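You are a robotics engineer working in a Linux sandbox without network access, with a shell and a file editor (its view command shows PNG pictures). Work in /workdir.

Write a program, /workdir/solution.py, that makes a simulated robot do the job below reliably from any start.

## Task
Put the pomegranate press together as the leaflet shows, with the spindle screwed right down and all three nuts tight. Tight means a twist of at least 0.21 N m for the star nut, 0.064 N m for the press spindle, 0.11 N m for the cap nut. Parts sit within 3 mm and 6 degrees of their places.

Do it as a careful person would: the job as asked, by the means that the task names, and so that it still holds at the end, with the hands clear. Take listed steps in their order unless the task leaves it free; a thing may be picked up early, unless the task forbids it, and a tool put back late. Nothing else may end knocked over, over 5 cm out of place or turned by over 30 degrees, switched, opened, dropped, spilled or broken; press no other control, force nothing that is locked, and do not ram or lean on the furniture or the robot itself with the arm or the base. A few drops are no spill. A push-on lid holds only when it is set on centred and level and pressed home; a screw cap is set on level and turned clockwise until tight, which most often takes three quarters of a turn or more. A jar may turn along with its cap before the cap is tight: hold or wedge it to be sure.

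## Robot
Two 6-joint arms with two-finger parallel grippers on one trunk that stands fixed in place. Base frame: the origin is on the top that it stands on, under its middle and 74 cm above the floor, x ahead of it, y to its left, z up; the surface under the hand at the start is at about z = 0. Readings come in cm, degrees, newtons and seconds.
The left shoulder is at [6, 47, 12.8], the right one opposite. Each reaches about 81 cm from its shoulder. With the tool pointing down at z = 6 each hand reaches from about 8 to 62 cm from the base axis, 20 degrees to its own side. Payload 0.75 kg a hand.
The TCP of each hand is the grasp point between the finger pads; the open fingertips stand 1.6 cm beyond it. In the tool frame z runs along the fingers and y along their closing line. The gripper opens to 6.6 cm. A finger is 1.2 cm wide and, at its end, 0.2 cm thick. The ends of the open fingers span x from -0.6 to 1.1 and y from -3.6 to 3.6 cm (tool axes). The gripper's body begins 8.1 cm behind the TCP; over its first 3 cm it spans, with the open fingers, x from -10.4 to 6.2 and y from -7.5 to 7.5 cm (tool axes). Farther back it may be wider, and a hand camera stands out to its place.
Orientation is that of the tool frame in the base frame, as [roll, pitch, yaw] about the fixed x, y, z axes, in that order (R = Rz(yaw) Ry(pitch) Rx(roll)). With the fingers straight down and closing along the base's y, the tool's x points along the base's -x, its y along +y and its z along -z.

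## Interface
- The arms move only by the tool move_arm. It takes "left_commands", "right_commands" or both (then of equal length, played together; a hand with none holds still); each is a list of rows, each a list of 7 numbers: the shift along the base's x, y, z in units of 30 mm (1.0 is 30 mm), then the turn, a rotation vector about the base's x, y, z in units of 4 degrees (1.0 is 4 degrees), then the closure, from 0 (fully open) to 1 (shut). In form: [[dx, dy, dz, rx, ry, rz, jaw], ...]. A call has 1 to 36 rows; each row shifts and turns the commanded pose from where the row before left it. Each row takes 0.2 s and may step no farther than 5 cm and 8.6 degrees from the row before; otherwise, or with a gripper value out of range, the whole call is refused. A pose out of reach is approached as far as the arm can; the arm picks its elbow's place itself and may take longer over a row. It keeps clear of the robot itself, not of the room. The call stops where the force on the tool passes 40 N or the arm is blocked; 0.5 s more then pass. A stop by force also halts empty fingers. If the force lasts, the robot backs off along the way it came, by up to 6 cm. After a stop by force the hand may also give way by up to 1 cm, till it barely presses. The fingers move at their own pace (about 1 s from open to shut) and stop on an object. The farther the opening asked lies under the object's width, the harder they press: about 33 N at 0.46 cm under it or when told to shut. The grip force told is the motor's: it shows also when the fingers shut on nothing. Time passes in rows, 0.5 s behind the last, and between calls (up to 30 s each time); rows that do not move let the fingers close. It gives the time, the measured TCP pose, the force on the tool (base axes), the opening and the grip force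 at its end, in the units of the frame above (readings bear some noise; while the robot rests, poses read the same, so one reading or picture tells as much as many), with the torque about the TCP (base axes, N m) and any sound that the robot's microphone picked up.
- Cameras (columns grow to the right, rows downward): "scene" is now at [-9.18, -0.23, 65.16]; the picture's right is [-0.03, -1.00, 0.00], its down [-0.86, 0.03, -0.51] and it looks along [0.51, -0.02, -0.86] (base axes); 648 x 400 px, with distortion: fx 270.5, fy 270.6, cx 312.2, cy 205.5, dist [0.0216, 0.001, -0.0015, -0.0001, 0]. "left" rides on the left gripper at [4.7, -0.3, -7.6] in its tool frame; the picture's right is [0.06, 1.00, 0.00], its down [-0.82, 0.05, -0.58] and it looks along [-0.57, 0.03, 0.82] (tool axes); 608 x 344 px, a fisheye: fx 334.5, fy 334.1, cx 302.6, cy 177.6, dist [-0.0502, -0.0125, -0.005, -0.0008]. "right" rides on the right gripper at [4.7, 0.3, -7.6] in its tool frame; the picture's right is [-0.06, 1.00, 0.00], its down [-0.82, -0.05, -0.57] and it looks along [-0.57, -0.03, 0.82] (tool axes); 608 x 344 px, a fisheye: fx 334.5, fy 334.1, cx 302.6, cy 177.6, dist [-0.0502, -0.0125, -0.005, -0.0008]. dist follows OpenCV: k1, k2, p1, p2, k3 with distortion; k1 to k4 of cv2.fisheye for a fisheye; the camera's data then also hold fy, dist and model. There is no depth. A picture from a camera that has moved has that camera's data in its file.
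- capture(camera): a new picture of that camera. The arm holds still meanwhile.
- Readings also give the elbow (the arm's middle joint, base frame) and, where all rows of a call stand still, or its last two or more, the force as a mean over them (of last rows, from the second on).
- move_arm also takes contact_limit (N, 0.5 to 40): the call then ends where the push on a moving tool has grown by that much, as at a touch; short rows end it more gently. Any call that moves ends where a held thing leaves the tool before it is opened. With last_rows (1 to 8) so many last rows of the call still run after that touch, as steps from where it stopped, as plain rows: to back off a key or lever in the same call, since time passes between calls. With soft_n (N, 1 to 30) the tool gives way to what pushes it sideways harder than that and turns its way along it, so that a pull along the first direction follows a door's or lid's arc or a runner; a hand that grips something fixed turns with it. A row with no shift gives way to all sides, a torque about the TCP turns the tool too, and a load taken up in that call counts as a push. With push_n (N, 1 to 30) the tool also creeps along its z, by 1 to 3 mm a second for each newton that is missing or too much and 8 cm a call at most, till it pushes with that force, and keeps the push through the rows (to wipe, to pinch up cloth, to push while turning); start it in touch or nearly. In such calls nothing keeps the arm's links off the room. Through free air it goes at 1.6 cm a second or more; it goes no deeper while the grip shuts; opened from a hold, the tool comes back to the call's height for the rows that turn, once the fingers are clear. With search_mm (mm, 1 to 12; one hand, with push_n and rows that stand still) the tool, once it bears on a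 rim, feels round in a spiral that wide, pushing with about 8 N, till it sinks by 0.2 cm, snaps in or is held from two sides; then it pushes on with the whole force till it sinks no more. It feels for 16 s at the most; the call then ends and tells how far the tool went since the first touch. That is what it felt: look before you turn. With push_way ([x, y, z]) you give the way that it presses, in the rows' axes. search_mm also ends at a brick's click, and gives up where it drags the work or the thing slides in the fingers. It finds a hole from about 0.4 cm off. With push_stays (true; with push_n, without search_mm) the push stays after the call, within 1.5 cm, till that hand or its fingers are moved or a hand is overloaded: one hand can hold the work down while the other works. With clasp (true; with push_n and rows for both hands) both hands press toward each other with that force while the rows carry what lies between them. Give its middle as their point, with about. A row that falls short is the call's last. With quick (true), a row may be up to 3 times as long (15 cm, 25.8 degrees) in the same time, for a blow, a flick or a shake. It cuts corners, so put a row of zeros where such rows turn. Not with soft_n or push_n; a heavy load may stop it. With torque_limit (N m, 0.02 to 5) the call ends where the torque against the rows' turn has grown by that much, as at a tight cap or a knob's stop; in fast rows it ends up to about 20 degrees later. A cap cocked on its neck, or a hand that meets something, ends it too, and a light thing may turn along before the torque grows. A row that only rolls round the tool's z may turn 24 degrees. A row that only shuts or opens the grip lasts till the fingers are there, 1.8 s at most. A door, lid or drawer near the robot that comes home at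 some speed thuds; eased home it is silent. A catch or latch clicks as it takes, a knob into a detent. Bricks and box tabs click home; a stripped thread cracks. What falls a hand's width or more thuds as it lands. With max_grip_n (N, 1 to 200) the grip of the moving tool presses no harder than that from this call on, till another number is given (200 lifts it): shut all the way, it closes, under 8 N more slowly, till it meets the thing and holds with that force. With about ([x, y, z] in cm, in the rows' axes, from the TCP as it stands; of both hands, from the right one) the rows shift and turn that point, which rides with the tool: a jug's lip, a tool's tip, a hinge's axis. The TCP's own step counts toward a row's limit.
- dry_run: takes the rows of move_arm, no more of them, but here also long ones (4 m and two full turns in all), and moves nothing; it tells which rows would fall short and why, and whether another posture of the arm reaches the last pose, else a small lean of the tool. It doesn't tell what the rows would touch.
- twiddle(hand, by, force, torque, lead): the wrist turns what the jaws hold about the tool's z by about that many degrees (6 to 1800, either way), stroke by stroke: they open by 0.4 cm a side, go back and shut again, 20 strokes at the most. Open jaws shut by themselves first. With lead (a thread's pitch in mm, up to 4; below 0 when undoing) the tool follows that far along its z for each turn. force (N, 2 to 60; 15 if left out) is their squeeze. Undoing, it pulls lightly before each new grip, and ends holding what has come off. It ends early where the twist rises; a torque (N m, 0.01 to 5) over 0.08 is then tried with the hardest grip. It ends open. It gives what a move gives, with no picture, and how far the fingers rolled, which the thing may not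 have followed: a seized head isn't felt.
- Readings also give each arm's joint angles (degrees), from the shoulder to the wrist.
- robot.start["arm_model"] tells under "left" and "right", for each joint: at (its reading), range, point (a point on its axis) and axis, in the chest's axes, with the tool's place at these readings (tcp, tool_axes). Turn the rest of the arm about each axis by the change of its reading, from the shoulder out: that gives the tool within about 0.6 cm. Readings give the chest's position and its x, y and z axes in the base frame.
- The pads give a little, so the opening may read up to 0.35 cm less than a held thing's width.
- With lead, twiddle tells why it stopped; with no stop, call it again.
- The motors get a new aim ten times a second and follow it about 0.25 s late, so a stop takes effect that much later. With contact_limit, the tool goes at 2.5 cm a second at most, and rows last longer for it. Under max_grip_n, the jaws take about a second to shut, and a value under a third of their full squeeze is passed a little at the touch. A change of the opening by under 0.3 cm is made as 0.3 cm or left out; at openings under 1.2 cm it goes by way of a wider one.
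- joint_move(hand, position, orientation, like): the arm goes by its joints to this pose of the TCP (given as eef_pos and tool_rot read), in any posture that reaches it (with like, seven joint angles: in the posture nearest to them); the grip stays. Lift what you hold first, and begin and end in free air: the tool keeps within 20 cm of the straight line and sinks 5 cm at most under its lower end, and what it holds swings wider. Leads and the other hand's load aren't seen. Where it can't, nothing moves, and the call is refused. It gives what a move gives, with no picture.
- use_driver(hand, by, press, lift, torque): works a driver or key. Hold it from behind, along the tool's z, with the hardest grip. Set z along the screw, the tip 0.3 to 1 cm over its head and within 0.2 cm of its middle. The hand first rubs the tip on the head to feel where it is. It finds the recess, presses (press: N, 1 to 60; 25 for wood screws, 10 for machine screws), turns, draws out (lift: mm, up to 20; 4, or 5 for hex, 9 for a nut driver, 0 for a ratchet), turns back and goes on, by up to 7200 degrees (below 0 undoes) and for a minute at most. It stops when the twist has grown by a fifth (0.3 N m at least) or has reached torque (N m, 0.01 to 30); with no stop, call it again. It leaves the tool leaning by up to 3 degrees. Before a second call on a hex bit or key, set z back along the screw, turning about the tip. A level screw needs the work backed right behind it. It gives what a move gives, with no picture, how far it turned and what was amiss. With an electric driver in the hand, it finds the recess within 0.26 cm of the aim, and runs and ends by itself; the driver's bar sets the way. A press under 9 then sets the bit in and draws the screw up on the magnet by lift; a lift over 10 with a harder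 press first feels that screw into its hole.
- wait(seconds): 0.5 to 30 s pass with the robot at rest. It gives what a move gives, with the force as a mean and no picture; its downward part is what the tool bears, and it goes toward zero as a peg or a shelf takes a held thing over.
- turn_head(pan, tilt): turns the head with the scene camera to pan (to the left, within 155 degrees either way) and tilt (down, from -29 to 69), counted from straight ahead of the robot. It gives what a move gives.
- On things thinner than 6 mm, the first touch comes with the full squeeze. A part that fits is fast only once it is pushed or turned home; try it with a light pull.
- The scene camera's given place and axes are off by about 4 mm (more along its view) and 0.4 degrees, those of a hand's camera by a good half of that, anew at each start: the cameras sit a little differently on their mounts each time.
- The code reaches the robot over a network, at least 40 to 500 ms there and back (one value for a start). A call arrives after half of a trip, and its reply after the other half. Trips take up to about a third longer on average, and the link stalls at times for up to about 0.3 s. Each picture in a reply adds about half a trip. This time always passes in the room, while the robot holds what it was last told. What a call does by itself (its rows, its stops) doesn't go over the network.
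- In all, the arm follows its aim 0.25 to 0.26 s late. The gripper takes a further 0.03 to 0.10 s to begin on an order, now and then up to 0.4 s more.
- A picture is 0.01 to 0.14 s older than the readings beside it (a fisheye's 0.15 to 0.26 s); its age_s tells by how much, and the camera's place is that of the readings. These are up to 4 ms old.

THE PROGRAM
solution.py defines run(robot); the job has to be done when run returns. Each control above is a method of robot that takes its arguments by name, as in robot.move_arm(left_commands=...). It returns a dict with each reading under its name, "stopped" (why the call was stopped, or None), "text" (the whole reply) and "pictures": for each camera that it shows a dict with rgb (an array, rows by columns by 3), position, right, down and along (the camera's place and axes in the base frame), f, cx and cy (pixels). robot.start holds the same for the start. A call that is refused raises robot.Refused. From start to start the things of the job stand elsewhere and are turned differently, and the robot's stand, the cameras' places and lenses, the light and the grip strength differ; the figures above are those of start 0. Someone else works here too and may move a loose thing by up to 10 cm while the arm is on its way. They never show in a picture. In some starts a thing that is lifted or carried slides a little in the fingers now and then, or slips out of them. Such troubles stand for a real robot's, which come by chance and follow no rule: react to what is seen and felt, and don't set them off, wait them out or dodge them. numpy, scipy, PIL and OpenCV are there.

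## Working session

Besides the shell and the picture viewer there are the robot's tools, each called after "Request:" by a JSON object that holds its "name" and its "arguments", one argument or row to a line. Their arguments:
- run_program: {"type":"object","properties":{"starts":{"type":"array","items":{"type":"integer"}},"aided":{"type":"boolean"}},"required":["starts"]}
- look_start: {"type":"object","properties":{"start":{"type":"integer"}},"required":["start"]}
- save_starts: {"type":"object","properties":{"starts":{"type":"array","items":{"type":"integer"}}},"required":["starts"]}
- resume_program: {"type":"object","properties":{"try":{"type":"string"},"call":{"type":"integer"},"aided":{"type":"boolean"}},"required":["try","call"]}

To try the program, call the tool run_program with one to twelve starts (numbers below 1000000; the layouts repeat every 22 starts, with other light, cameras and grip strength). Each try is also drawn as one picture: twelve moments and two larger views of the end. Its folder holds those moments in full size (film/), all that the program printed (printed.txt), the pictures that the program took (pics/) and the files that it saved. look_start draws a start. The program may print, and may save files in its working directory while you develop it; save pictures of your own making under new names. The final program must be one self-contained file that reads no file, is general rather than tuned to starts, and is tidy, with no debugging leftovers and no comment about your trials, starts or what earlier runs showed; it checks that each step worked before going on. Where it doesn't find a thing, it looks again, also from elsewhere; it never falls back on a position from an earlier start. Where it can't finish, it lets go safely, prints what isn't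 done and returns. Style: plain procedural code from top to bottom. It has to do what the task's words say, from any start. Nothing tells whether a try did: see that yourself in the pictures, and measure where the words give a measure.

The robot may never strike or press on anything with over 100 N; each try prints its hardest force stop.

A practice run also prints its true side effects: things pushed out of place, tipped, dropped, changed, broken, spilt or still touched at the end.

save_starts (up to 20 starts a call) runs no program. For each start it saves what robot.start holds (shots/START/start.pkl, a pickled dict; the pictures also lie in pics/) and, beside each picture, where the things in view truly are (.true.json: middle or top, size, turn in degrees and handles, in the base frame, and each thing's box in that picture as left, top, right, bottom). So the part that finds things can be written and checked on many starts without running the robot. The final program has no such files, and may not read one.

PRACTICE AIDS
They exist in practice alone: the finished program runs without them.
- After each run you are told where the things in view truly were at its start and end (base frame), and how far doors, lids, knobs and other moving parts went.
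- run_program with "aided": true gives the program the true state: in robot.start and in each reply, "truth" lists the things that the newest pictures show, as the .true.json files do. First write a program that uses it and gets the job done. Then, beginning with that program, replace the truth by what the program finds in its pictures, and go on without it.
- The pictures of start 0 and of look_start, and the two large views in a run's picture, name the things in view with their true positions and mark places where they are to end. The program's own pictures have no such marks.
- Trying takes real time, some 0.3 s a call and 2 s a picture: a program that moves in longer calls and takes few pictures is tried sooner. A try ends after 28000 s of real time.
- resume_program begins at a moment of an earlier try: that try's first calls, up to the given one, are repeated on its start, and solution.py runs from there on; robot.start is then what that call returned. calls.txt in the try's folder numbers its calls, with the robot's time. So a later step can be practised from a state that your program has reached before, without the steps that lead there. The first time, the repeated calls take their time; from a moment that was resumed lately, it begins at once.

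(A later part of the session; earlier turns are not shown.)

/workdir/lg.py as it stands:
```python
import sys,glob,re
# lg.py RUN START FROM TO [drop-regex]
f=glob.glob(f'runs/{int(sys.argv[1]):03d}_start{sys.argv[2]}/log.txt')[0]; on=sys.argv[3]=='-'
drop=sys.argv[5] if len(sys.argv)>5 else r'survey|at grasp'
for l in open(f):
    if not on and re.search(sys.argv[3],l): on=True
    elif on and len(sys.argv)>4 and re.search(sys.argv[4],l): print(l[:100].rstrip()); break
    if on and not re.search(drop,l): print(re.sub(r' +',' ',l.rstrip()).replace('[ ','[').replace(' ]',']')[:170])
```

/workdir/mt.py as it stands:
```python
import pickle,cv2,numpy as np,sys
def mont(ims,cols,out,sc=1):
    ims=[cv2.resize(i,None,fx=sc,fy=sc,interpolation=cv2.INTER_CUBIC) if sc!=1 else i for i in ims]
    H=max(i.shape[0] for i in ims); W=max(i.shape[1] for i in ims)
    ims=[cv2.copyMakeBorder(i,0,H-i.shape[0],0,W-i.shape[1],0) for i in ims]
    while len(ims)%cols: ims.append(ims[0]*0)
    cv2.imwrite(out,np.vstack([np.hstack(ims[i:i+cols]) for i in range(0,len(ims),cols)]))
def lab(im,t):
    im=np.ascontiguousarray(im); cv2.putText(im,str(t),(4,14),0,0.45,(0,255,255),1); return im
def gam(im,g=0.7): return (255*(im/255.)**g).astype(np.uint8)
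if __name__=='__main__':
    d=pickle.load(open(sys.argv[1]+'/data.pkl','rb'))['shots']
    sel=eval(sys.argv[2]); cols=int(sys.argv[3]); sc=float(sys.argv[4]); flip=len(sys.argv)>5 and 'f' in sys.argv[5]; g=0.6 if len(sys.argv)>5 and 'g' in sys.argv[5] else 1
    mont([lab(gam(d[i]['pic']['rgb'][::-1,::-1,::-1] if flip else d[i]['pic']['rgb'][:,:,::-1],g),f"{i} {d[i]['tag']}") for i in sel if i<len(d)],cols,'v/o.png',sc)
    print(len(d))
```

Request:
{"name": "run_program", "arguments": {
  "starts": [88,89,93,95,97,100,101,103,104,109,98,106],
  "aided": true
}}

```text
start 88: the program ran to its end; ended at 1896 s after 738 calls; force stops 0; side effects: none; picture: runs/023_start88/film.png
truly, at the start (base frame, cm): press base middle [27.1, -10.0, 9.5], turned -90.0 degrees; juice cup middle [42.8, -11.2, 2.0], turned 121.0 degrees; seed catcher middle [11.7, -17.1, 1.0], turned 45.0 degrees; juice pan middle [37.4, 13.6, 0.8], turned 110.0 degrees; drain disc middle [12.8, -6.9, 0.6], turned -10.0 degrees; press basket middle [17.8, 7.4, 2.8], turned 115.0 degrees; press plunger middle [20.3, 29.2, 2.9], turned 85.0 degrees; spacer tube middle [41.5, -24.5, 5.3], turned -90.0 degrees; spacer tube middle [41.5, -29.5, 5.3], turned -90.0 degrees; crossbar middle [44.0, -52.0, 0.9], turned -2.0 degrees; washer middle [41.5, -40.3, 1.7], turned -90.0 degrees; washer middle [41.5, -44.9, 1.7], turned -90.0 degrees; hand grip middle [21.9, -46.6, 0.6], turned -102.0 degrees; star nut middle [40.6, -18.2, 0.9], turned 133.0 degrees; star nut middle [35.2, -32.5, 0.9], turned 90.0 degrees; press spindle middle [45.8, -38.2, 1.3], turned 1.0 degrees
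truly, at the end (base frame, cm): press base middle [27.1, -9.9, 9.5], turned -90.0 degrees; juice cup middle [22.1, -9.9, 3.4], turned 35.0 degrees; seed catcher middle [22.1, -9.9, 4.7], turned -106.0 degrees; juice pan middle [29.0, -9.8, 7.0], turned -90.0 degrees; press basket middle [30.7, -9.7, 9.4], turned 98.0 degrees; press plunger middle [30.8, -9.7, 10.7], turned 176.0 degrees; spacer tube middle [30.6, -3.0, 11.2], turned 69.0 degrees; spacer tube middle [30.4, -16.6, 11.2], turned -127.0 degrees; crossbar middle [30.5, -9.9, 16.7], turned 90.0 degrees; washer middle [30.6, -3.1, 17.6], turned 8.0 degrees; washer middle [30.5, -16.7, 17.6], turned -8.0 degrees; hand grip middle [21.9, -46.6, 0.6], turned -102.0 degrees; star nut middle [30.4, -16.7, 18.6], turned -44.0 degrees; star nut middle [30.6, -3.1, 18.6], turned 149.0 degrees; press spindle middle [45.8, -38.2, 1.3], turned 1.0 degrees; cap nut middle [31.1, -43.6, 0.9], turned 41.0 degrees
['== star 2 call 723 shot 127 t=1857.0'] ['Trouble: the catcher is not where it was seen.', "Trouble: the pan can't be taken that way.", "Trouble: the spindle can't be taken.", "Trouble: the spindle can't be taken.", "Trouble: the spindle can't be taken.", "Trouble: the spindle can't be taken.", "Trouble: the spindle can't be taken.", "Trouble: the spindle can't be taken."]

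start 89: the program ran to its end; ended at 2675 s after 1071 calls; force stops 1, the hardest at 40 N; side effects: none; picture: runs/023_start89/film.png
truly, at the start (base frame, cm): press base middle [33.1, -11.0, 9.5], turned 97.0 degrees; juice cup middle [8.8, -8.4, 2.0], turned 61.0 degrees; seed catcher middle [20.0, -30.7, 1.0], turned 98.0 degrees; juice pan middle [36.4, 9.9, 0.8], turned 77.0 degrees; drain disc middle [15.7, 22.7, 0.6], turned -62.0 degrees; press basket middle [23.4, 6.8, 2.8], turned -89.0 degrees; press plunger middle [12.9, 3.0, 2.9], turned -100.0 degrees; spacer tube middle [44.8, -27.5, 5.3], turned -85.0 degrees; spacer tube middle [45.2, -32.4, 5.3], turned -85.0 degrees; crossbar middle [29.5, -34.8, 0.9], turned -84.0 degrees; washer middle [46.1, -43.2, 1.7], turned -85.0 degrees; washer middle [46.4, -47.8, 1.7], turned -85.0 degrees; hand grip middle [11.0, -20.4, 0.6], turned 119.0 degrees; star nut middle [37.5, -27.2, 0.9], turned 98.0 degrees; star nut middle [35.3, -33.5, 0.9], turned 95.0 degrees; press spindle middle [50.4, -45.6, 1.4], turned 2.0 degrees
truly, at the end (base frame, cm): press base middle [33.0, -11.0, 9.5], turned 97.0 degrees; juice cup middle [38.0, -10.4, 3.4], turned -99.0 degrees; seed catcher middle [37.9, -10.2, 4.7], turned -99.0 degrees; juice pan middle [31.2, -11.2, 7.0], turned 97.0 degrees; drain disc middle [29.7, -11.3, 7.2], turned 0.0 degrees; press basket middle [29.8, -11.3, 9.4], turned -100.0 degrees; press plunger middle [29.7, -11.2, 10.7], turned -33.0 degrees; spacer tube middle [30.5, -18.1, 11.2], turned 0.0 degrees; spacer tube middle [28.8, -4.7, 11.2], turned 29.0 degrees; crossbar middle [29.7, -11.5, 16.7], turned 97.0 degrees; hand grip middle [11.0, -20.4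, 0.6], turned 119.0 degrees; star nut middle [30.5, -18.2, 18.6], turned -20.0 degrees; star nut middle [28.9, -4.7, 18.6], turned -39.0 degrees; press spindle middle [11.7, -11.9, 1.3], turned -44.0 degrees; cap nut middle [36.9, -40.1, 0.9], turned -121.0 degrees; tasting pick middle [40.3, 53.4, 4.3], turned -90.0 degrees
['== star 2 call 683 shot 120 t=1475.3'] ['Trouble: the spindle is not on its seat.', 'Trouble: the spindle is not where it was seen.', 'Trouble: the spindle does not go into its place.', 'Trouble: the spindle does not go into its place.', 'Trouble: the spindle does not go into its place.', 'Trouble: the spindle does not go into its place.', 'Trouble: the spindle is not on its seat.', 'Trouble: the spindle is not where it was seen.']

start 93: the program ran to its end; ended at 2745 s after 1172 calls; force stops 0; side effects: none; picture: runs/023_start93/film.png
truly, at the start (base frame, cm): press base middle [32.3, -15.6, 9.5], turned 8.0 degrees; juice cup middle [12.0, -28.1, 2.0], turned -65.0 degrees; seed catcher middle [33.6, -52.2, 1.0], turned 165.0 degrees; juice pan middle [42.4, 5.0, 0.8], turned -100.0 degrees; drain disc middle [23.9, 9.7, 0.6], turned 6.0 degrees; press basket middle [28.2, -0.4, 2.8], turned 2.0 degrees; press plunger middle [10.0, -0.2, 2.9], turned -65.0 degrees; spacer tube middle [61.6, -23.1, 5.3], turned -110.0 degrees; spacer tube middle [59.8, -27.8, 5.3], turned -110.0 degrees; crossbar middle [30.6, -36.8, 0.9], turned -87.0 degrees; washer middle [56.1, -37.9, 1.7], turned -110.0 degrees; washer middle [54.5, -42.2, 1.7], turned -110.0 degrees; hand grip middle [21.4, -43.4, 0.6], turned -119.0 degrees; star nut middle [46.6, -29.8, 0.9], turned 105.0 degrees; star nut middle [37.5, -30.4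, 0.9], turned 103.0 degrees; press spindle middle [53.0, -31.6, 1.3], turned 144.0 degrees
truly, at the end (base frame, cm): press base middle [32.2, -15.6, 9.5], turned 7.0 degrees; juice cup middle [32.8, -20.6, 3.4], turned -9.0 degrees; seed catcher middle [32.8, -20.5, 4.7], turned -5.0 degrees; juice pan middle [32.1, -13.9, 7.0], turned 7.0 degrees; drain disc middle [31.9, -12.4, 7.2], turned -33.0 degrees; press basket middle [31.9, -12.5, 9.4], turned -125.0 degrees; press plunger middle [31.9, -12.4, 10.7], turned -150.0 degrees; spacer tube middle [25.0, -13.2, 11.2], turned -119.0 degrees; spacer tube middle [38.6, -11.4, 11.2], turned 103.0 degrees; crossbar middle [31.8, -12.3, 16.7], turned 7.0 degrees; hand grip middle [31.8, -12.3, 20.4], turned -26.0 degrees; star nut middle [38.5, -11.4, 18.6], turned 160.0 degrees; star nut middle [25.0, -13.2, 18.6], turned -34.0 degrees; cap nut middle [31.8, -12.3, 21.9], turned 58.0 degrees; glazed scallop middle [27.4, 47.2, 1.4], turned 90.0 degrees; tasting pick middle [45.3, 48.4, 4.3], turned -90.0 degrees
['== cap call 1171 shot 198 t=2736.1'] ['Trouble: the cup is not where it was seen.', "Trouble: the disc can't be taken that way.", 'Trouble: the spindle is not where it was seen.', 'Trouble: spindle slipped out of the fingers.', 'Trouble: the spindle is not where it was seen.', 'Trouble: the spindle or its place is not seen as it should be.', 'Trouble: the spindle does not go into its place.', 'Trouble: the spindle does not go into its place.']

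start 95: the program ran to its end; ended at 1827 s after 787 calls; force stops 0; side effects: none; picture: runs/023_start95/film.png
truly, at the start (base frame, cm): press base middle [37.0, -16.0, 9.5], turned -96.0 degrees; juice cup middle [17.8, -18.9, 2.0], turned 110.0 degrees; seed catcher middle [55.4, -50.4, 1.0], turned 155.0 degrees; juice pan middle [36.5, 6.9, 0.8], turned -83.0 degrees; drain disc middle [32.3, 25.3, 0.6], turned -68.0 degrees; press basket middle [14.0, -2.9, 2.8], turned -93.0 degrees; press plunger middle [23.1, 14.9, 2.9], turned 174.0 degrees; spacer tube middle [46.5, -29.5, 5.3], turned -90.0 degrees; spacer tube middle [46.5, -34.5, 5.3], turned -90.0 degrees; crossbar middle [27.7, -40.8, 0.9], turned -104.0 degrees; washer middle [46.5, -45.3, 1.7], turned -90.0 degrees; washer middle [46.5, -49.9, 1.7], turned -90.0 degrees; hand grip middle [7.5, -33.2, 0.6], turned 90.0 degrees; star nut middle [51.3, -21.3, 0.9], turned 78.0 degrees; star nut middle [37.5, -40.9, 0.9], turned 110.0 degrees; press spindle middle [55.7, -35.4, 1.3], turned -59.0 degrees
truly, at the end (base frame, cm): press base middle [36.3, -16.6, 9.5], turned -103.0 degrees; juice cup middle [31.4, -15.5, 3.4], turned 142.0 degrees; seed catcher middle [31.3, -15.6, 4.7], turned -60.0 degrees; juice pan middle [38.2, -16.9, 7.0], turned -103.0 degrees; drain disc middle [39.7, -17.2, 7.2], turned 173.0 degrees; press basket middle [39.7, -17.2, 9.4], turned 54.0 degrees; press plunger middle [39.8, -17.1, 10.7], turned 147.0 degrees; spacer tube middle [41.1, -10.8, 11.2], turned 70.0 degrees; spacer tube middle [38.1, -23.9, 11.2], turned -22.0 degrees; crossbar middle [39.7, -17.3, 16.7], turned 77.0 degrees; washer middle [38.0, -24.0, 17.7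], turned -111.0 degrees; hand grip middle [7.5, -33.2, 0.6], turned 90.0 degrees; star nut middle [23.8, -13.1, 0.9], turned -73.0 degrees; star nut middle [37.5, -40.9, 0.9], turned 110.0 degrees; press spindle middle [55.7, -35.4, 1.3], turned -59.0 degrees; cap nut middle [34.4, -46.5, 0.9], turned -167.0 degrees
['== washer 2 call 568 shot 115 t=1341.1'] ['Trouble: the cup is not where it was seen.', 'Trouble: disc slipped out of the fingers.', 'Trouble: the bar does not go into its place.', 'Trouble: the fingers did not close on the star 1.', 'Trouble: the fingers did not close on the star 1.', 'Trouble: the fingers did not close on the star 1.', 'Trouble: the fingers did not close on the star 1.', 'Trouble: the fingers did not close on the star 1.']

start 97: the program ran to its end; ended at 1702 s after 668 calls; force stops 0; side effects: none; picture: runs/023_start97/film.png
truly, at the start (base frame, cm): press base middle [32.8, -13.4, 9.5], turned -98.0 degrees; juice cup middle [51.1, -22.0, 2.0], turned -1.0 degrees; seed catcher middle [16.5, -26.9, 1.0], turned -78.0 degrees; juice pan middle [36.3, 9.2, 0.8], turned 5.0 degrees; drain disc middle [22.6, 2.0, 0.6], turned -3.0 degrees; press basket middle [17.3, 17.6, 2.8], turned -143.0 degrees; press plunger middle [14.5, -9.7, 2.9], turned -85.0 degrees; spacer tube middle [48.0, -31.0, 5.3], turned -90.0 degrees; spacer tube middle [48.0, -36.0, 5.3], turned -90.0 degrees; crossbar middle [29.1, -44.2, 0.9], turned 53.0 degrees; washer middle [48.1, -46.8, 1.7], turned -90.0 degrees; washer middle [48.1, -51.4, 1.7], turned -90.0 degrees; hand grip middle [6.3, -25.0, 0.6], turned 102.0 degrees; star nut middle [38.0, -28.5, 0.9], turned 69.0 degrees; star nut middle [39.6, -38.2, 0.9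], turned 32.0 degrees; press spindle middle [50.7, -41.0, 2.1], turned -94.0 degrees
truly, at the end (base frame, cm): 
['== washer 2 call 387 shot 82 t=921.0'] ['Trouble: the star 1 is not on its seat.', 'Trouble: the star was not seen well enough to calibrate the left arm.', 'Trouble: the star was not seen well enough to calibrate the left arm.', 'Trouble: the star was not seen well enough to calibrate the left arm.', 'Trouble: the star was not seen well enough to calibrate the left arm.', 'Trouble: the star was not seen well enough to calibrate the left arm.', 'Trouble: the star was not seen well enough to calibrate the left arm.', 'Trouble: the star was not seen well enough to calibrate the left arm.']

start 100: the program ran to its end; ended at 2222 s after 992 calls; force stops 3, the hardest at 53 N; side effects: none; picture: runs/023_start100/film.png
truly, at the start (base frame, cm): press base middle [35.9, -8.5, 9.5], turned -85.0 degrees; juice cup middle [58.1, -19.0, 2.0], turned -173.0 degrees; seed catcher middle [13.0, -18.2, 1.0], turned 0.0 degrees; juice pan middle [37.0, 11.4, 0.8], turned -88.0 degrees; drain disc middle [16.5, -8.1, 0.6], turned 33.0 degrees; press basket middle [23.4, 11.3, 2.8], turned 51.0 degrees; press plunger middle [6.5, 13.4, 2.9], turned -10.0 degrees; spacer tube middle [41.9, -25.1, 5.3], turned -89.0 degrees; spacer tube middle [41.9, -30.1, 5.3], turned -89.0 degrees; crossbar middle [28.8, -34.1, 0.9], turned -101.0 degrees; washer middle [42.1, -40.9, 1.7], turned -89.0 degrees; washer middle [42.2, -45.5, 1.7], turned -89.0 degrees; hand grip middle [18.9, -39.5, 0.6], turned 97.0 degrees; star nut middle [35.6, -23.3, 0.9], turned 94.0 degrees; star nut middle [35.6, -36.0, 0.9], turned 96.0 degrees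; press spindle middle [44.6, -34.9, 2.1], turned 152.0 degrees
truly, at the end (base frame, cm): press base middle [31.2, -9.7, 9.5], turned -128.0 degrees; juice cup middle [27.3, -6.7, 3.4], turned 176.0 degrees; seed catcher middle [27.4, -6.6, 4.7], turned 146.0 degrees; juice pan middle [32.7, -10.8, 7.0], turned -128.0 degrees; drain disc middle [34.0, -11.8, 7.2], turned -53.0 degrees; press basket middle [34.0, -11.8, 9.4], turned 120.0 degrees; press plunger middle [34.2, -11.7, 10.7], turned 42.0 degrees; spacer tube middle [38.1, -6.4, 11.2], turned 59.0 degrees; spacer tube middle [29.7, -17.2, 11.2], turned 22.0 degrees; crossbar middle [33.8, -11.8, 16.7], turned -129.0 degrees; washer middle [38.0, -6.4, 17.6], turned 7.0 degrees; washer middle [29.6, -17.2, 17.6], turned 52.0 degrees; hand grip middle [33.8, -11.8, 20.4], turned -172.0 degrees; star nut middle [38.0, -6.5, 18.6], turned 145.0 degrees; star nut middle [29.6, -17.2, 18.6], turned 12.0 degrees; press spindle middle [33.8, -11.8, 17.9], turned -173.0 degrees
['== cap call 991 shot 168 t=2213.0'] ['Trouble: the plunger is not where it was seen.', 'Trouble: the base is not where it was drawn.', 'Trouble: the base is not where it was drawn.', 'Trouble: the spindle is not where it was seen.', 'Trouble: the spindle is not where it was seen.', 'The press is put together.']

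start 101: the program ran to its end; ended at 2904 s after 1118 calls; force stops 0; side effects: none; picture: runs/023_start101/film.png
truly, at the start (base frame, cm): press base middle [33.2, -10.1, 9.5], turned -78.0 degrees; juice cup middle [19.3, -26.6, 2.0], turned -102.0 degrees; seed catcher middle [18.0, -18.4, 1.0], turned -105.0 degrees; juice pan middle [42.3, 12.9, 0.8], turned -88.0 degrees; drain disc middle [23.8, 17.0, 0.6], turned 157.0 degrees; press basket middle [12.3, 12.9, 2.8], turned -156.0 degrees; press plunger middle [34.2, 26.7, 2.9], turned -176.0 degrees; spacer tube middle [47.3, -25.2, 5.3], turned -91.0 degrees; spacer tube middle [47.2, -30.2, 5.3], turned -91.0 degrees; crossbar middle [34.5, -31.5, 0.9], turned -90.0 degrees; washer middle [47.0, -41.0, 1.7], turned -91.0 degrees; washer middle [46.9, -45.6, 1.7], turned -91.0 degrees; hand grip middle [24.1, -47.9, 0.6], turned 167.0 degrees; star nut middle [39.2, -25.4, 0.9], turned 94.0 degrees; star nut middle [40.4, -31.1, 0.9], turned -15.0 degrees; press spindle middle [60.7, -38.1, 1.3], turned 119.0 degrees
truly, at the end (base frame, cm): press base middle [32.1, -10.5, 9.5], turned -99.0 degrees; juice cup middle [27.3, -9.7, 3.4], turned -68.0 degrees; seed catcher middle [27.3, -9.6, 4.7], turned -159.0 degrees; juice pan middle [34.0, -10.8, 7.0], turned -99.0 degrees; press basket middle [35.7, -11.1, 9.4], turned 77.0 degrees; press plunger middle [35.8, -11.1, 10.7], turned 70.0 degrees; spacer tube middle [36.6, -4.3, 11.2], turned 74.0 degrees; spacer tube middle [34.4, -17.7, 11.2], turned -47.0 degrees; crossbar middle [35.5, -11.0, 16.7], turned 81.0 degrees; hand grip middle [35.5, -11.0, 20.4], turned -141.0 degrees; star nut middle [34.4, -17.7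, 18.6], turned 22.0 degrees; star nut middle [36.6, -4.3, 18.6], turned -18.0 degrees; cap nut middle [35.5, -11.0, 21.9], turned -69.0 degrees; oil cruet middle [21.0, -61.0, 3.8], turned -90.0 degrees; glazed scallop middle [27.4, 52.2, 1.4], turned 90.0 degrees; water cup middle [30.0, -65.0, 3.6], turned -90.0 degrees
['== cap call 1117 shot 198 t=2896.5'] ['Trouble: the bar is not where it was seen.', 'Trouble: the fingers did not close on the star 1.', 'Trouble: the spindle is not on its seat.', 'Trouble: the fingers did not close on the spindle.', "Trouble: the spindle can't be taken that way.", 'Trouble: the fingers did not close on the spindle.', 'Trouble: the spindle is not where it was seen.', 'The press is put together.']

start 103: the program ran to its end; ended at 2166 s after 938 calls; force stops 0; side effects: none; picture: runs/023_start103/film.png
truly, at the start (base frame, cm): press base middle [27.9, -6.2, 9.5], turned -103.0 degrees; juice cup middle [42.6, -3.3, 2.0], turned -5.0 degrees; seed catcher middle [19.3, -25.4, 1.0], turned -88.0 degrees; juice pan middle [36.7, 18.0, 0.8], turned 66.0 degrees; drain disc middle [18.8, 18.1, 0.6], turned -51.0 degrees; press basket middle [12.0, 7.5, 2.8], turned -173.0 degrees; press plunger middle [19.3, 30.7, 2.9], turned 76.0 degrees; spacer tube middle [41.5, -24.5, 5.3], turned -90.0 degrees; spacer tube middle [41.5, -29.5, 5.3], turned -90.0 degrees; crossbar middle [52.4, -28.7, 0.9], turned -81.0 degrees; washer middle [41.5, -40.3, 1.7], turned -90.0 degrees; washer middle [41.5, -44.9, 1.7], turned -90.0 degrees; hand grip middle [23.6, -49.8, 0.6], turned -51.0 degrees; star nut middle [30.5, -28.8, 0.9], turned 112.0 degrees; star nut middle [33.0, -35.0, 0.9], turned -15.0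 degrees; press spindle middle [41.5, -35.0, 4.9], turned -90.0 degrees
truly, at the end (base frame, cm): press base middle [27.9, -9.8, 9.5], turned -108.0 degrees; juice cup middle [23.2, -8.3, 3.4], turned -53.0 degrees; seed catcher middle [23.1, -8.3, 4.7], turned 52.0 degrees; juice pan middle [29.7, -10.4, 7.0], turned -108.0 degrees; press basket middle [31.3, -10.7, 9.4], turned 166.0 degrees; press plunger middle [31.3, -10.6, 10.7], turned -152.0 degrees; spacer tube middle [33.2, -4.5, 11.2], turned 65.0 degrees; spacer tube middle [29.0, -17.3, 11.2], turned -116.0 degrees; crossbar middle [31.1, -10.9, 16.7], turned -109.0 degrees; washer middle [29.0, -17.3, 17.6], turned 79.0 degrees; hand grip middle [23.6, -49.8, 0.6], turned -51.0 degrees; star nut middle [33.2, -4.4, 18.6], turned -10.0 degrees; star nut middle [29.0, -17.4, 18.6], turned -6.0 degrees; press spindle middle [15.6, -35.7, 1.3], turned -59.0 degrees; cap nut middle [16.2, -38.6, 0.9], turned -33.0 degrees; tasting pick middle [40.3, 53.4, 4.3], turned -90.0 degrees
['== star 2 call 800 shot 136 t=1777.7'] ['Trouble: tube 1 slipped out of the fingers.', 'Trouble: the washer 2 is not where it was seen.', 'Trouble: the spindle is not on its seat.', 'Trouble: the spindle is not where it was seen.', 'Trouble: the spindle is not where it was seen.', 'Trouble: the fingers did not close on the spindle.', 'Trouble: the fingers did not close on the spindle.', 'Trouble: the spindle is not where it was seen.']

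start 104: the program ran to its end; ended at 943 s after 383 calls; force stops 0; side effects: flight lid was pushed out of place; picture: runs/023_start104/film.png
truly, at the start (base frame, cm): press base middle [32.0, -6.1, 9.5], turned -93.0 degrees; juice cup middle [17.9, -15.3, 2.0], turned 14.0 degrees; seed catcher middle [51.1, -45.8, 1.0], turned -8.0 degrees; juice pan middle [34.2, 13.1, 0.8], turned -179.0 degrees; drain disc middle [10.2, 25.2, 0.6], turned -34.0 degrees; press basket middle [17.4, 14.0, 2.8], turned 107.0 degrees; press plunger middle [34.5, 26.9, 2.9], turned 16.0 degrees; spacer tube middle [48.7, -17.6, 5.3], turned -89.0 degrees; spacer tube middle [48.8, -22.6, 5.3], turned -89.0 degrees; crossbar middle [22.7, -31.4, 0.9], turned 58.0 degrees; washer middle [49.0, -33.4, 1.7], turned -89.0 degrees; washer middle [49.0, -38.0, 1.7], turned -89.0 degrees; hand grip middle [23.4, -44.5, 0.6], turned 177.0 degrees; star nut middle [37.2, -33.6, 0.9], turned -5.0 degrees; star nut middle [36.6, -39.2, 0.9], turned -27.0 degrees; press spindle middle [52.9, -29.9, 1.3], turned -44.0 degrees
truly, at the end (base frame, cm): press base middle [32.1, -6.1, 9.5], turned -92.0 degrees; juice cup middle [27.1, -6.0, 3.4], turned 61.0 degrees; seed catcher middle [19.1, -1.0, 1.0], turned -141.0 degrees; juice pan middle [34.0, -6.1, 7.0], turned -92.0 degrees; drain disc middle [35.1, -5.4, 7.9], turned 65.0 degrees; press basket middle [17.4, 14.0, 2.8], turned 107.0 degrees; press plunger middle [34.5, 26.9, 2.9], turned 16.0 degrees; spacer tube middle [48.7, -17.6, 5.3], turned -89.0 degrees; spacer tube middle [48.8, -22.6, 5.3], turned -89.0 degrees; crossbar middle [22.7, -31.4, 0.9], turned 58.0 degrees; hand grip middle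 [23.4, -44.5, 0.6], turned 177.0 degrees; star nut middle [37.2, -33.6, 0.9], turned -5.0 degrees; star nut middle [36.6, -39.2, 0.9], turned -27.0 degrees; press spindle middle [52.9, -29.9, 1.3], turned -44.0 degrees; cap nut middle [36.6, -46.5, 0.9], turned 102.0 degrees; tasting pick middle [40.3, 53.4, 4.3], turned -90.0 degrees
['== pan call 193 shot 43 t=433.7'] ['Trouble: the disc is not where it was seen.', 'Trouble: the disc is not where it was seen.', 'Trouble: the disc is not on its seat.', 'Trouble: the disc is not where it was seen.', 'Trouble: the disc is not where it was seen.', 'Trouble: the disc is not to be found.', 'Trouble: the disc is not where it was seen.', 'Trouble: the disc is not where it was seen.']

start 109: the program ran to its end; ended at 1535 s after 506 calls; force stops 0; side effects: none; picture: runs/023_start109/film.png
truly, at the start (base frame, cm): press base middle [29.5, -15.7, 9.5], turned 174.0 degrees; juice cup middle [4.8, -28.5, 2.0], turned -121.0 degrees; seed catcher middle [48.9, -25.1, 1.0], turned 90.0 degrees; juice pan middle [34.3, 6.0, 0.8], turned -178.0 degrees; drain disc middle [25.8, 23.7, 0.6], turned -145.0 degrees; press basket middle [17.7, 0.1, 2.8], turned -67.0 degrees; press plunger middle [11.4, 16.6, 2.9], turned 91.0 degrees; spacer tube middle [41.5, -29.5, 5.3], turned -90.0 degrees; spacer tube middle [41.5, -34.5, 5.3], turned -90.0 degrees; crossbar middle [14.8, -18.8, 0.9], turned 97.0 degrees; washer middle [41.4, -45.3, 1.7], turned -90.0 degrees; washer middle [41.4, -49.9, 1.7], turned -90.0 degrees; hand grip middle [20.3, -36.8, 0.6], turned 120.0 degrees; star nut middle [33.2, -29.5, 0.9], turned 95.0 degrees; star nut middle [32.2, -39.9, 0.9], turned -88.0 degrees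; press spindle middle [49.2, -46.8, 1.3], turned 93.0 degrees
truly, at the end (base frame, cm): press base middle [29.5, -15.7, 9.5], turned 174.0 degrees; juice cup middle [30.0, -10.7, 3.4], turned -98.0 degrees; seed catcher middle [30.0, -10.6, 4.7], turned -72.0 degrees; juice pan middle [29.3, -17.6, 7.0], turned 174.0 degrees; drain disc middle [25.8, 23.7, 0.6], turned -145.0 degrees; press basket middle [17.7, 0.1, 2.8], turned -67.0 degrees; press plunger middle [11.4, 16.6, 2.9], turned 91.0 degrees; spacer tube middle [41.5, -29.5, 5.3], turned -90.0 degrees; spacer tube middle [41.5, -34.5, 5.3], turned -90.0 degrees; crossbar middle [14.8, -18.8, 0.9], turned 97.0 degrees; washer middle [41.4, -45.3, 1.7], turned -90.0 degrees; washer middle [41.4, -49.9, 1.7], turned -90.0 degrees; hand grip middle [20.3, -36.8, 0.6], turned 120.0 degrees; star nut middle [33.2, -29.5, 0.9], turned 95.0 degrees; star nut middle [32.2, -39.9, 0.9], turned -88.0 degrees; press spindle middle [49.2, -46.8, 1.3], turned 93.0 degrees
['== catcher call 101 shot 23 t=236.5'] ['Trouble: pan slipped out of the fingers.', 'Trouble: the pan is not to be found.', 'Trouble: the pan is not to be found.', 'Trouble: the pan is not to be found.', 'Trouble: the pan is not to be found.', 'Trouble: the pan is not to be found.', 'Trouble: the pan is not to be found.', 'Trouble: the pan is not to be found.']

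start 98: the program ran to its end; ended at 2007 s after 932 calls; force stops 0; side effects: none; picture: runs/023_start98/film.png
truly, at the start (base frame, cm): press base middle [21.0, -9.5, 9.5], turned -67.0 degrees; juice cup middle [25.4, -40.6, 2.0], turned 153.0 degrees; seed catcher middle [19.5, -27.7, 1.0], turned 82.0 degrees; juice pan middle [43.4, 17.3, 0.8], turned -93.0 degrees; drain disc middle [21.0, 20.0, 0.6], turned 6.0 degrees; press basket middle [38.9, -2.3, 2.8], turned 124.0 degrees; press plunger middle [29.5, 12.2, 2.9], turned 54.0 degrees; spacer tube middle [46.5, -29.5, 5.3], turned -90.0 degrees; spacer tube middle [46.5, -34.5, 5.3], turned -90.0 degrees; crossbar middle [58.7, -40.0, 0.9], turned -75.0 degrees; washer middle [46.4, -45.3, 1.7], turned -90.0 degrees; washer middle [46.4, -49.9, 1.7], turned -90.0 degrees; hand grip middle [38.1, -28.3, 0.6], turned -166.0 degrees; star nut middle [40.0, -14.8, 0.9], turned -98.0 degrees; star nut middle [38.4, -35.8, 0.9], turned 113.0 degrees; press spindle middle [46.4, -40.0, 4.9], turned -90.0 degrees
truly, at the end (base frame, cm): press base middle [21.1, -9.5, 9.5], turned -67.0 degrees; juice cup middle [16.5, -11.5, 3.4], turned 112.0 degrees; seed catcher middle [16.4, -11.5, 4.7], turned 2.0 degrees; juice pan middle [22.8, -8.9, 7.0], turned -67.0 degrees; drain disc middle [24.2, -8.3, 7.2], turned 149.0 degrees; press basket middle [24.2, -8.4, 9.4], turned 130.0 degrees; press plunger middle [24.3, -8.5, 10.7], turned 36.0 degrees; spacer tube middle [21.6, -2.0, 11.2], turned -30.0 degrees; spacer tube middle [26.8, -14.6, 11.2], turned 120.0 degrees; crossbar middle [24.3, -8.2, 16.7], turned 113.0 degrees; hand grip middle [24.3, -8.2, 20.4], turned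 -64.0 degrees; star nut middle [26.8, -14.5, 18.6], turned -76.0 degrees; star nut middle [21.5, -1.9, 18.6], turned -5.0 degrees; cap nut middle [24.3, -8.2, 21.9], turned -51.0 degrees; glazed scallop middle [27.4, 47.2, 1.4], turned 90.0 degrees; oil cruet middle [21.0, -66.0, 3.8], turned -90.0 degrees
['== cap call 931 shot 146 t=1999.1'] ['The press is put together.']

start 106: the program ran to its end; ended at 2173 s after 835 calls; force stops 0; side effects: none; picture: runs/023_start106/film.png
truly, at the start (base frame, cm): press base middle [30.3, -7.0, 9.5], turned -83.0 degrees; juice cup middle [26.2, -24.3, 2.0], turned 99.0 degrees; seed catcher middle [8.5, -16.0, 1.0], turned -143.0 degrees; juice pan middle [45.0, 13.3, 0.8], turned 95.0 degrees; drain disc middle [30.4, 27.5, 0.6], turned 94.0 degrees; press basket middle [24.4, 8.1, 2.8], turned -83.0 degrees; press plunger middle [14.4, 16.0, 2.9], turned 140.0 degrees; spacer tube middle [46.5, -24.5, 5.3], turned -90.0 degrees; spacer tube middle [46.5, -29.5, 5.3], turned -90.0 degrees; crossbar middle [46.7, -6.1, 0.9], turned 114.0 degrees; hand grip middle [20.9, -45.6, 0.6], turned -127.0 degrees; star nut middle [49.5, -18.7, 0.9], turned -129.0 degrees; star nut middle [39.1, -37.9, 0.9], turned 111.0 degrees; press spindle middle [61.0, -32.8, 1.3], turned -10.0 degrees; cap nut middle [31.9, -40.5, 0.9], turned -66.0 degrees; peg holder middle [46.4, -34.5, 1.5], turned -90.0 degrees
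truly, at the end (base frame, cm): press base middle [29.4, -10.1, 9.5], turned -104.0 degrees; juice cup middle [24.6, -8.6, 3.6], turned -82.0 degrees; seed catcher middle [24.6, -8.8, 4.9], turned -128.0 degrees; juice pan middle [31.2, -10.5, 7.0], turned -104.0 degrees; drain disc middle [32.8, -10.8, 7.2], turned 120.0 degrees; press basket middle [32.8, -10.7, 9.4], turned -106.0 degrees; press plunger middle [32.8, -10.6, 10.7], turned 96.0 degrees; spacer tube middle [34.4, -4.4, 11.2], turned 83.0 degrees; spacer tube middle [31.0, -17.5, 11.2], turned -50.0 degrees; crossbar middle [32.7, -10.9, 16.7], turned -105.0 degrees; washer middle [34.4, -4.3, 17.7], turned 45.0 degrees; washer middle [30.4, -15.4, 17.7], turned -171.0 degrees; hand grip middle [20.9, -45.6, 0.6], turned -127.0 degrees; star nut middle [49.5, -18.7, 0.9], turned -129.0 degrees; star nut middle [39.1, -37.9, 0.9], turned 111.0 degrees; press spindle middle [61.0, -32.8, 1.3], turned -10.0 degrees
['== washer 1 call 484 shot 98 t=1123.4'] ['Trouble: the catcher is not where it was seen.', 'Trouble: the washer 2 is not on its seat.', 'Trouble: the washer 2 is not to be found.', 'Trouble: the washer 2 is not to be found.', 'Trouble: the washer 2 is not to be found.', 'Trouble: the washer 2 is not to be found.', 'Trouble: the washer 2 is not to be found.', 'Trouble: the washer 2 is not to be found.']
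```

```bash
cd /workdir && python lg.py 23 103 '== star 2' 'sweep' ; echo; python lg.py 23 89 '== star 2' 'sweep'; echo; python lg.py 23 98 '== star 2' '== spindle'
```

```text
== star 2 call 800 shot 136 t=1777.7
 grasp 2.67
 look 0.31 0.49 [2.23 -0.22 -0.02] 4
 look 0.37 0.66 [0.03 -0.18 -0.11] -10
 look 0.28 0.27 [-0.03 0.1 0.02] -9
 gap 2.52 27.8
 line up 0.31 0.27 [0.31 -0.01 0.79 0.66 -0.63 -1.29]
 est-true (mid) [0.16 1.71 -0.09] tilt 1.0 2.0 yaw
 down 3.0 0.13 3.78 [-0.13 -0.21] [-3.1, -3.5, 3.3]
 down 3.0 0.22 3.75 [-0.32 -0.35] [-1.5, -1.7, 7.4]
 down 3.0 0.35 3.73 [-0.14 -0.39] [-2.8, -1.8, 4.3]
 down 3.0 0.55 3.32 [0.08 -0.31] [-2.7, -1.5, 5.4]
 down 1.2 0 3.1 [0.09 -0.19] [-1.4, 3.3, 9.8]
 down 1.2 0.22 1.41 [-0.12 -0.25] [-0.1, -0.7, 3.3]
 seated 0.11@-0.36 0.10@1.02 0.15@1.70 [-0.09 -0.07] | true [25.34 -4.4 1.3] tilt 90 yaw 49 base [31.1 -10.9 -108.]
 seated 0.06@0.63 0.08@0.94 0.08@1.15 [0.01 0.] | true [25.34 -4.4 1.3] tilt 90 yaw 49 base [31.1 -10.9 -108.]
 seated 0.06@-0.56 0.05@0.86 0.05@1.01 [0. 0.08] | true [25.34 -4.4 1.3] tilt 90 yaw 49 base [31.1 -10.9 -108.]
 seated 0.04@-0.34 0.05@0.78 0.04@1.00 [-0.05 0.04] | true [25.34 -4.4 1.3] tilt 90 yaw 49 base [31.1 -10.9 -108.]
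Trouble: the spindle is not on its seat.
  sweep ['spindle'] {}

== star 2 call 683 shot 120 t=1475.3
 grasp 1.53
 look 0.21 0.76 [-0.26 -0.31 -0.02] 74
 look 0.18 0.75 [-0. -0.05 0.02] 17
 look 0.19 0.75 [-0.03 -0.21 -0.02] -32
 gap 2.45 27.1
 line up 0.26 0.34 [0.34 -0. 0.74 0.02 2.6 0.9]
 est-true (mid) [0.23 1.48 -0.13] tilt 1.4 1.0 yaw
 down 3.0 0.13 3.54 [-0.16 -0.03] [-1.0, 0.0, 6.1]
 down 3.0 0.22 3.54 [-0.22 -0.04] [-0.9, -1.7, 8.3]
 down 3.0 0.35 3.52 [-0.27 -0.11] [-0.8, -2.9, 6.0]
 down 3.0 0.55 3.5 [-0.29 -0.32] [1.3, 1.9, 7.7]
 line up 0.32 0.32 [0.35 0.01 0.64 0. 2.93 2.43]
 est-true (mid) [0.48 1.79 0.04] tilt 0.8 1.0 yaw
 down 3.0 0.13 3.67 [-0.2 -0.05] [-0.8, -2.7, 4.2]
 down 3.0 0.22 3.68 [-0.25 -0.08] [-2.2, -2.0, 6.7]
 down 3.0 0.35 2.84 [-0.08 -0.04] [-0.5, -4.3, -1.6]
 down 1.2 0 1.62 [-0.25 -0.14] [3.7, 6.2, 1.5]
 seated 0.09@-0.42 0.07@0.47 0.09@1.67 [0.14 -0.] | true [-16.31 -16.29 1.54] tilt 92 yaw -158 base [29.6 -11.4 97.]
 seated 0.06@-0.36 0.05@-0.02 0.05@1.18 [-0.02 0.05] | true [-16.31 -16.29 1.54] tilt 92 yaw -158 base [29.6 -11.4 97.]
 seated 0.04@-0.35 0.08@0.79 0.08@0.95 [0.04 -0.05] | true [-16.31 -16.29 1.54] tilt 92 yaw -158 base [29.6 -11.4 97.]
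 seated 0.06@0.68 0.08@0.96 0.08@1.16 [0.08 -0.02] | true [-16.31 -16.29 1.54] tilt 92 yaw -158 base [29.6 -11.4 97.]
Trouble: the spindle is not on its seat.
  sweep ['spindle'] {}

== star 2 call 684 shot 118 t=1444.1
 grasp 2.52
 look 0.26 0.48 [0.75 0.02 -0.02] -7
 look 0.35 0.6 [0.03 0.13 0.03] -3
 look 0.28 0.26 [0.15 0.07 0.1] 0
 gap 2.43 32.9
 line up 0.32 0.27 [0.38 0.01 0.88 0.51 -0.27 -0.23]
 est-true (mid) [-0.08 -0.03 -0.05] tilt 0.9 0.0 yaw
 down 3.0 0.13 3.05 [0.13 0.01] [-1.8, -1.5, 0.6]
 down 1.2 0 1.7 [0.01 -0.06] [1.3, 3.7, 2.2]
 down 1.2 0.22 1.1 [0.13 -0.02] [-2.8, -5.9, 2.7]
 seated 0.20@0.52 0.42@0.94 0.42@0.95 [0.02 -0.01] | true [0.15 0.01 14.8] tilt 0 yaw 150 base [24.2 -8.2 -67.]
 seated 0.41@0.88 0.42@0.90 0.42@0.91 [-0.01 -0.03] | true [0.15 0.01 14.8] tilt 0 yaw 150 base [24.2 -8.2 -67.]
 seated 0.24@0.63 0.43@0.97 0.43@0.98 [-0.01 -0.02] | true [0.15 0.01 14.8] tilt 0 yaw 150 base [24.2 -8.2 -67.]
 stroke 149 2.48 0.02 [0.2, -0.1, 0.8] 7.4
 stroke 149 2.51 0.04 [3.1, 6.5, 2.6] 6.6
 stroke 150 2.48 -0.01 [0.7, 3.3, 3.4] 6.3
 stroke 149 2.51 0.03 [-1.7, -2.7, 0.2] 6.6
 stroke 149 2.51 0.01 [-0.2, 3.9, 0.2] 7.1
 stroke 150 2.51 0.04 [2.1, 6.6, 6.8] 7.0
 stroke 149 2.51 0.06 [0.1, 2.6, 2.8] 6.9
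 stroke -45 2.51 -0.11 [-1.4, -1.8, 0.1] 7.2
 seated 0.31@-0.12 0.30@-0.12 0.14@0.87 [0. -0.03] | true [0.15 0.01 13.8] tilt 0 yaw 101 base [24.2 -8.2 -67.]
 seated 0.32@-0.12 0.30@-0.07 0.13@0.57 [-0.02 0.] | true [0.15 0.01 13.8] tilt 0 yaw 101 base [24.2 -8.2 -67.]
 tighten 0.18 [0.12 0.12 0.15 0.17 0.22] 2.43 [1.0, 0.1, 11.8] 32.8
 seated 0.37@-0.14 0.37@-0.10 0.16@0.66 [-0. -0.02] | true [0.15 0.01 13.8] tilt 0 yaw 91 base [24.2 -8.2 -67.]
== spindle call 789 shot 129 t=1661.8
```

```bash
cd /workdir && python - <<'E'
import cv2
from mt import mont
ims=[cv2.imread(f'runs/023_start{s}/fits/{i:03d}.jpg') for s,i in ((103,140),(103,141),(89,124),(89,125),(98,122),(98,123))]
mont([cv2.resize(i,None,fx=.72,fy=.72,interpolation=cv2.INTER_AREA) for i in ims],2,'v/o.png')
E
```

```text
(no output)
```

View /workdir/v/o.png

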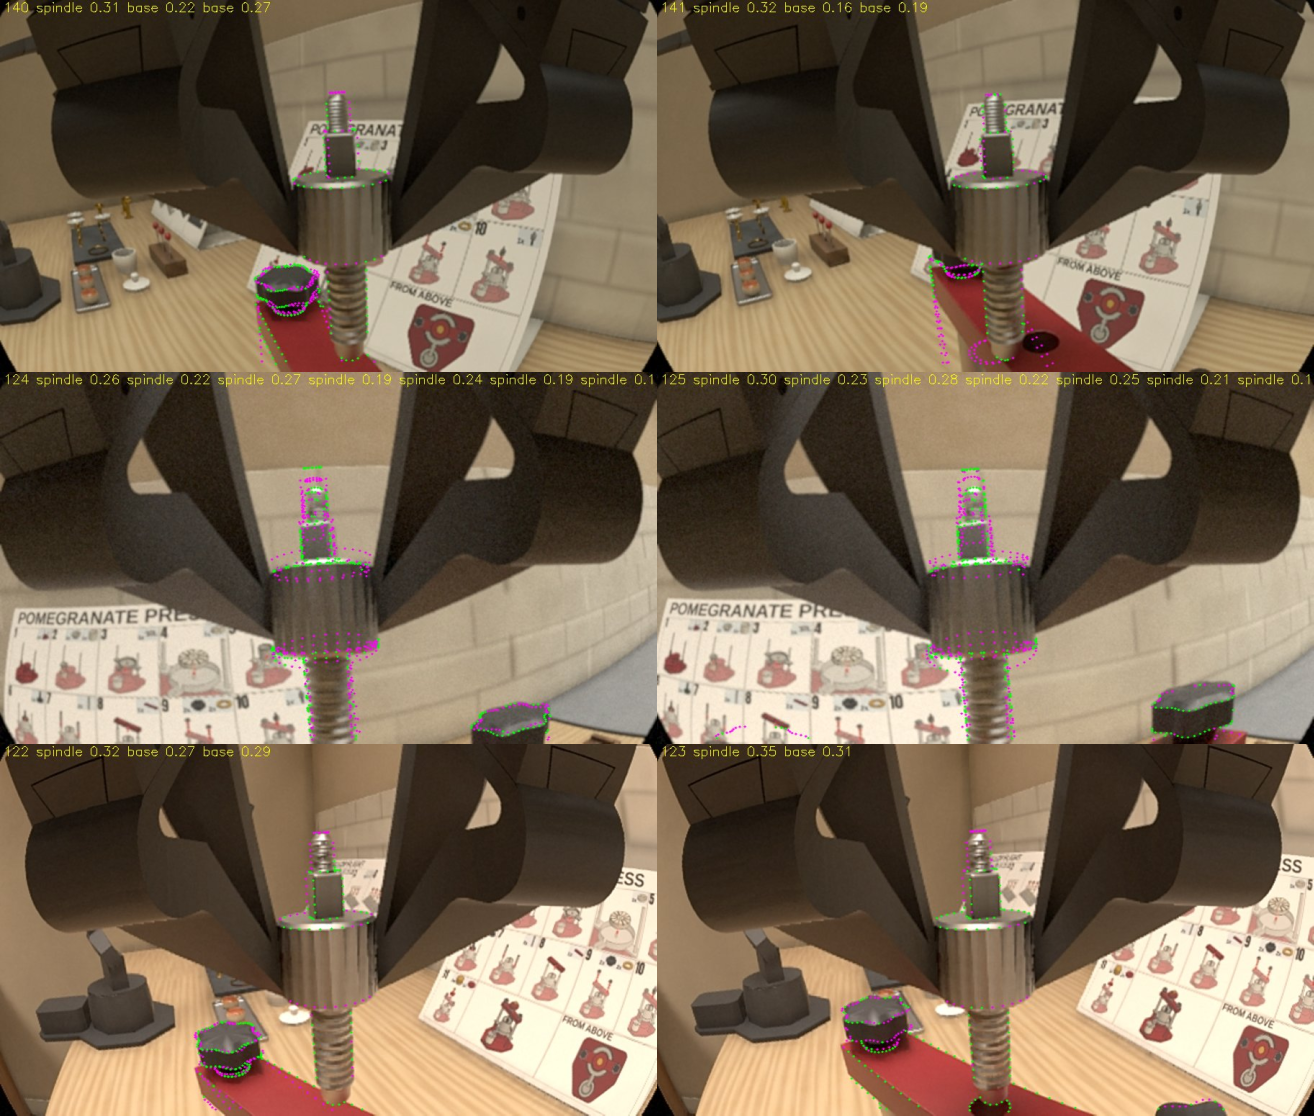

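```bash
cd /workdir && python lg.py 23 106 '== washer 1' 'sweep' | cut -c1-130; echo; python lg.py 23 97 '== washer 2' 'calib'| cut -c1-130; echo; python lg.py 23 104 '== pan' 'zzz' 'survey|at grasp'| cut -c1-130 | head -48
```

```text
== washer 1 call 484 shot 98 t=1123.4
 grasp 2.01
 look 0.41 0.8 [-0.68 -0.04 -0.09] 0
 look 0.36 0.8 [0.04 -0.01 -0.08] 0
 look 0.37 0.68 [0.04 0.01 -0.03] 0
 gap 1.48 33.2
 line up 0.43 0.47 [0.41 -0. 1.35 0.14 0.06 -0.01]
 est-true (mid) [0.16 0.17 -0.24] tilt 0.5 1.0 yaw
 down 0.8 0.13 1.17 [-0. -0.07] [-3.6, -2.9, 3.7]
 seated 0.14@0.05 0.15@0.83 0.12@1.00 [0.06 0.04] | true [4.9 -1.15 17.8] tilt 180 yaw -67 base [32.7 -10.9 -104.]
 seated 0.08@0.25 0.13@0.70 0.10@0.87 [-0.01 0.01] | true [4.9 -1.15 17.8] tilt 180 yaw -67 base [32.7 -10.9 -104.]
 seated 0.12@0.66 0.13@1.25 0.12@1.48 [-0.1 0.02] | true [4.9 -1.15 17.8] tilt 180 yaw -67 base [32.7 -10.9 -104.]
 seated 0.12@0.35 0.15@0.79 0.13@1.13 [0.03 0.02] | true [4.9 -1.15 17.8] tilt 180 yaw -67 base [32.7 -10.9 -104.]
Trouble: the washer 2 is not on its seat.
  sweep ['washer 2'] {}

== washer 2 call 387 shot 82 t=921.0
 grasp 2.58
 look 0.5 0.8 [0.51 0.23 0.05] 6
 look 0.49 0.8 [0.03 0.03 0.04] 0
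 look 0.41 0.55 [0.02 0.03 0.] 0
 gap 3.0 17.7
 line up 0.53 0.28 [0.24 -0. 0.88 0.07 0.89 -0.16]
 down 0.6 0.13 1.34 [0.02 -0.12] [-4.9, -5.4, 3.4]
 down 0.6 0.22 1.33 [0.05 -0.16] [-5.0, -5.6, 4.0]
 down 0.6 0.35 1.26 [0.06 -0.21] [-4.2, -5.2, 2.3]
 down 0.6 0.55 0.99 [0.16 -0.14] [-4.7, -3.3, 2.1]
 !! 413 move_arm None ['heard: thud']
 seated 0.10@0.57 0.10@0.66 0.06@1.51 [-0.06 -0.12]
 seated 0.07@-0.71 0.08@1.18 0.08@1.69 [-0.01 0.09]
 seated 0.12@-0.92 0.07@0.96 0.05@1.40 [0.03 0.1]
 seated 0.14@-0.51 0.08@0.67 0.07@0.96 [-0.13 -0.02]
Trouble: the star 1 is not on its seat.
 grasp -9
Trouble: the star was not seen well enough to calibrate the left arm.

== pan call 193 shot 43 t=433.7
 grasp -9
 handover left 2.41 (5.44, array([14.5, -1.5]))
 look 0.45 0.84 [-0.68 -0.2 0.01] 0
 look 0.38 0.62 [-0.02 -0.01 0.03] 0
 look 0.35 0.45 [-0. 0.01 -0.] 0
 gap 5.38 17.3
 look 0.13 0.5 [1.28 -0.09 0.] 0
Trouble: the disc is not where it was seen.
 grasp -9
 handover left 2.41 (5.44, array([10., -9.]))
 look 0.22 0.85 [-0.51 -0.13 -0.04] 0
 look 0.17 0.49 [0.2 0.03 -0.03] 0
 look 0.14 0.41 [-0.16 -0.01 -0.05] 0
 gap 5.03 19.9
 look 0.18 0.81 [0.84 -0.28 -0.04] 0
Trouble: the disc is not where it was seen.
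 grasp 2.41
 look 0.22 0.28 [-0.27 -0.32 -0.05] 0
 look 0.16 0.32 [0.06 0.03 -0.] 0
 look 0.15 0.22 [-0.07 -0.11 -0.07] 0
 gap 5.34 19.6
 line up 0.15 0.41 [-0.22 -0.07 1.02 -0.37 2.87 -0.02]
 est-true (mid) [0.56 0.47 -0.88] tilt 0.4 19.0 yaw
 down 0.18 0.13 0.34 [-0.03 -0.18] [-3.6, -5.9, 1.1]
 down -0.3 0 0.33 [-0.25 -0.28] [6.6, 8.4, 3.0]
 centred [-0.08 -0.11 -0.3 -0.13 0.04 0.05] [-3.3, -4.6, 5.5]
 seated 0.14@-0.22 0.11@-0.14 0.10@1.13 [-0.09 0.04] | true [-0.87 -0.58 7.32] tilt 16 yaw 157 base [35.5 -6.2 -92.]
 seated 0.25@1.16 0.19@1.24 0.16@1.36 [-0.19 -0.21] | true [-0.87 -0.58 7.32] tilt 16 yaw 157 base [35.5 -6.2 -92.]
 seated 0.26@1.08 0.22@1.13 0.22@1.17 [0. -0.14] | true [-0.87 -0.58 7.32] tilt 16 yaw 157 base [35.5 -6.2 -92.]
 seated 0.11@0.13 0.15@0.99 0.15@1.05 [0.01 -0.01] | true [-0.87 -0.58 7.32] tilt 16 yaw 157 base [35.5 -6.2 -92.]
Trouble: the disc is not on its seat.
 grasp 2.41
 look 0.19 0.84 [0.18 -0.09 -0.06] 0
Trouble: the disc is not where it was seen.
 grasp 2.41
 look 0.18 0.19 [-0.09 -0.08 0.01] 0
Trouble: the disc is not where it was seen.
 sweep ['disc'] {}
 sweep ['disc'] {}
 sweep ['disc'] {}
 sweep ['disc'] {}
 sweep ['disc'] {}
 sweep ['disc'] {}
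 sweep ['disc'] {}
 sweep ['disc'] {}
 sweep ['disc'] {}
 sweep ['disc'] {}
```

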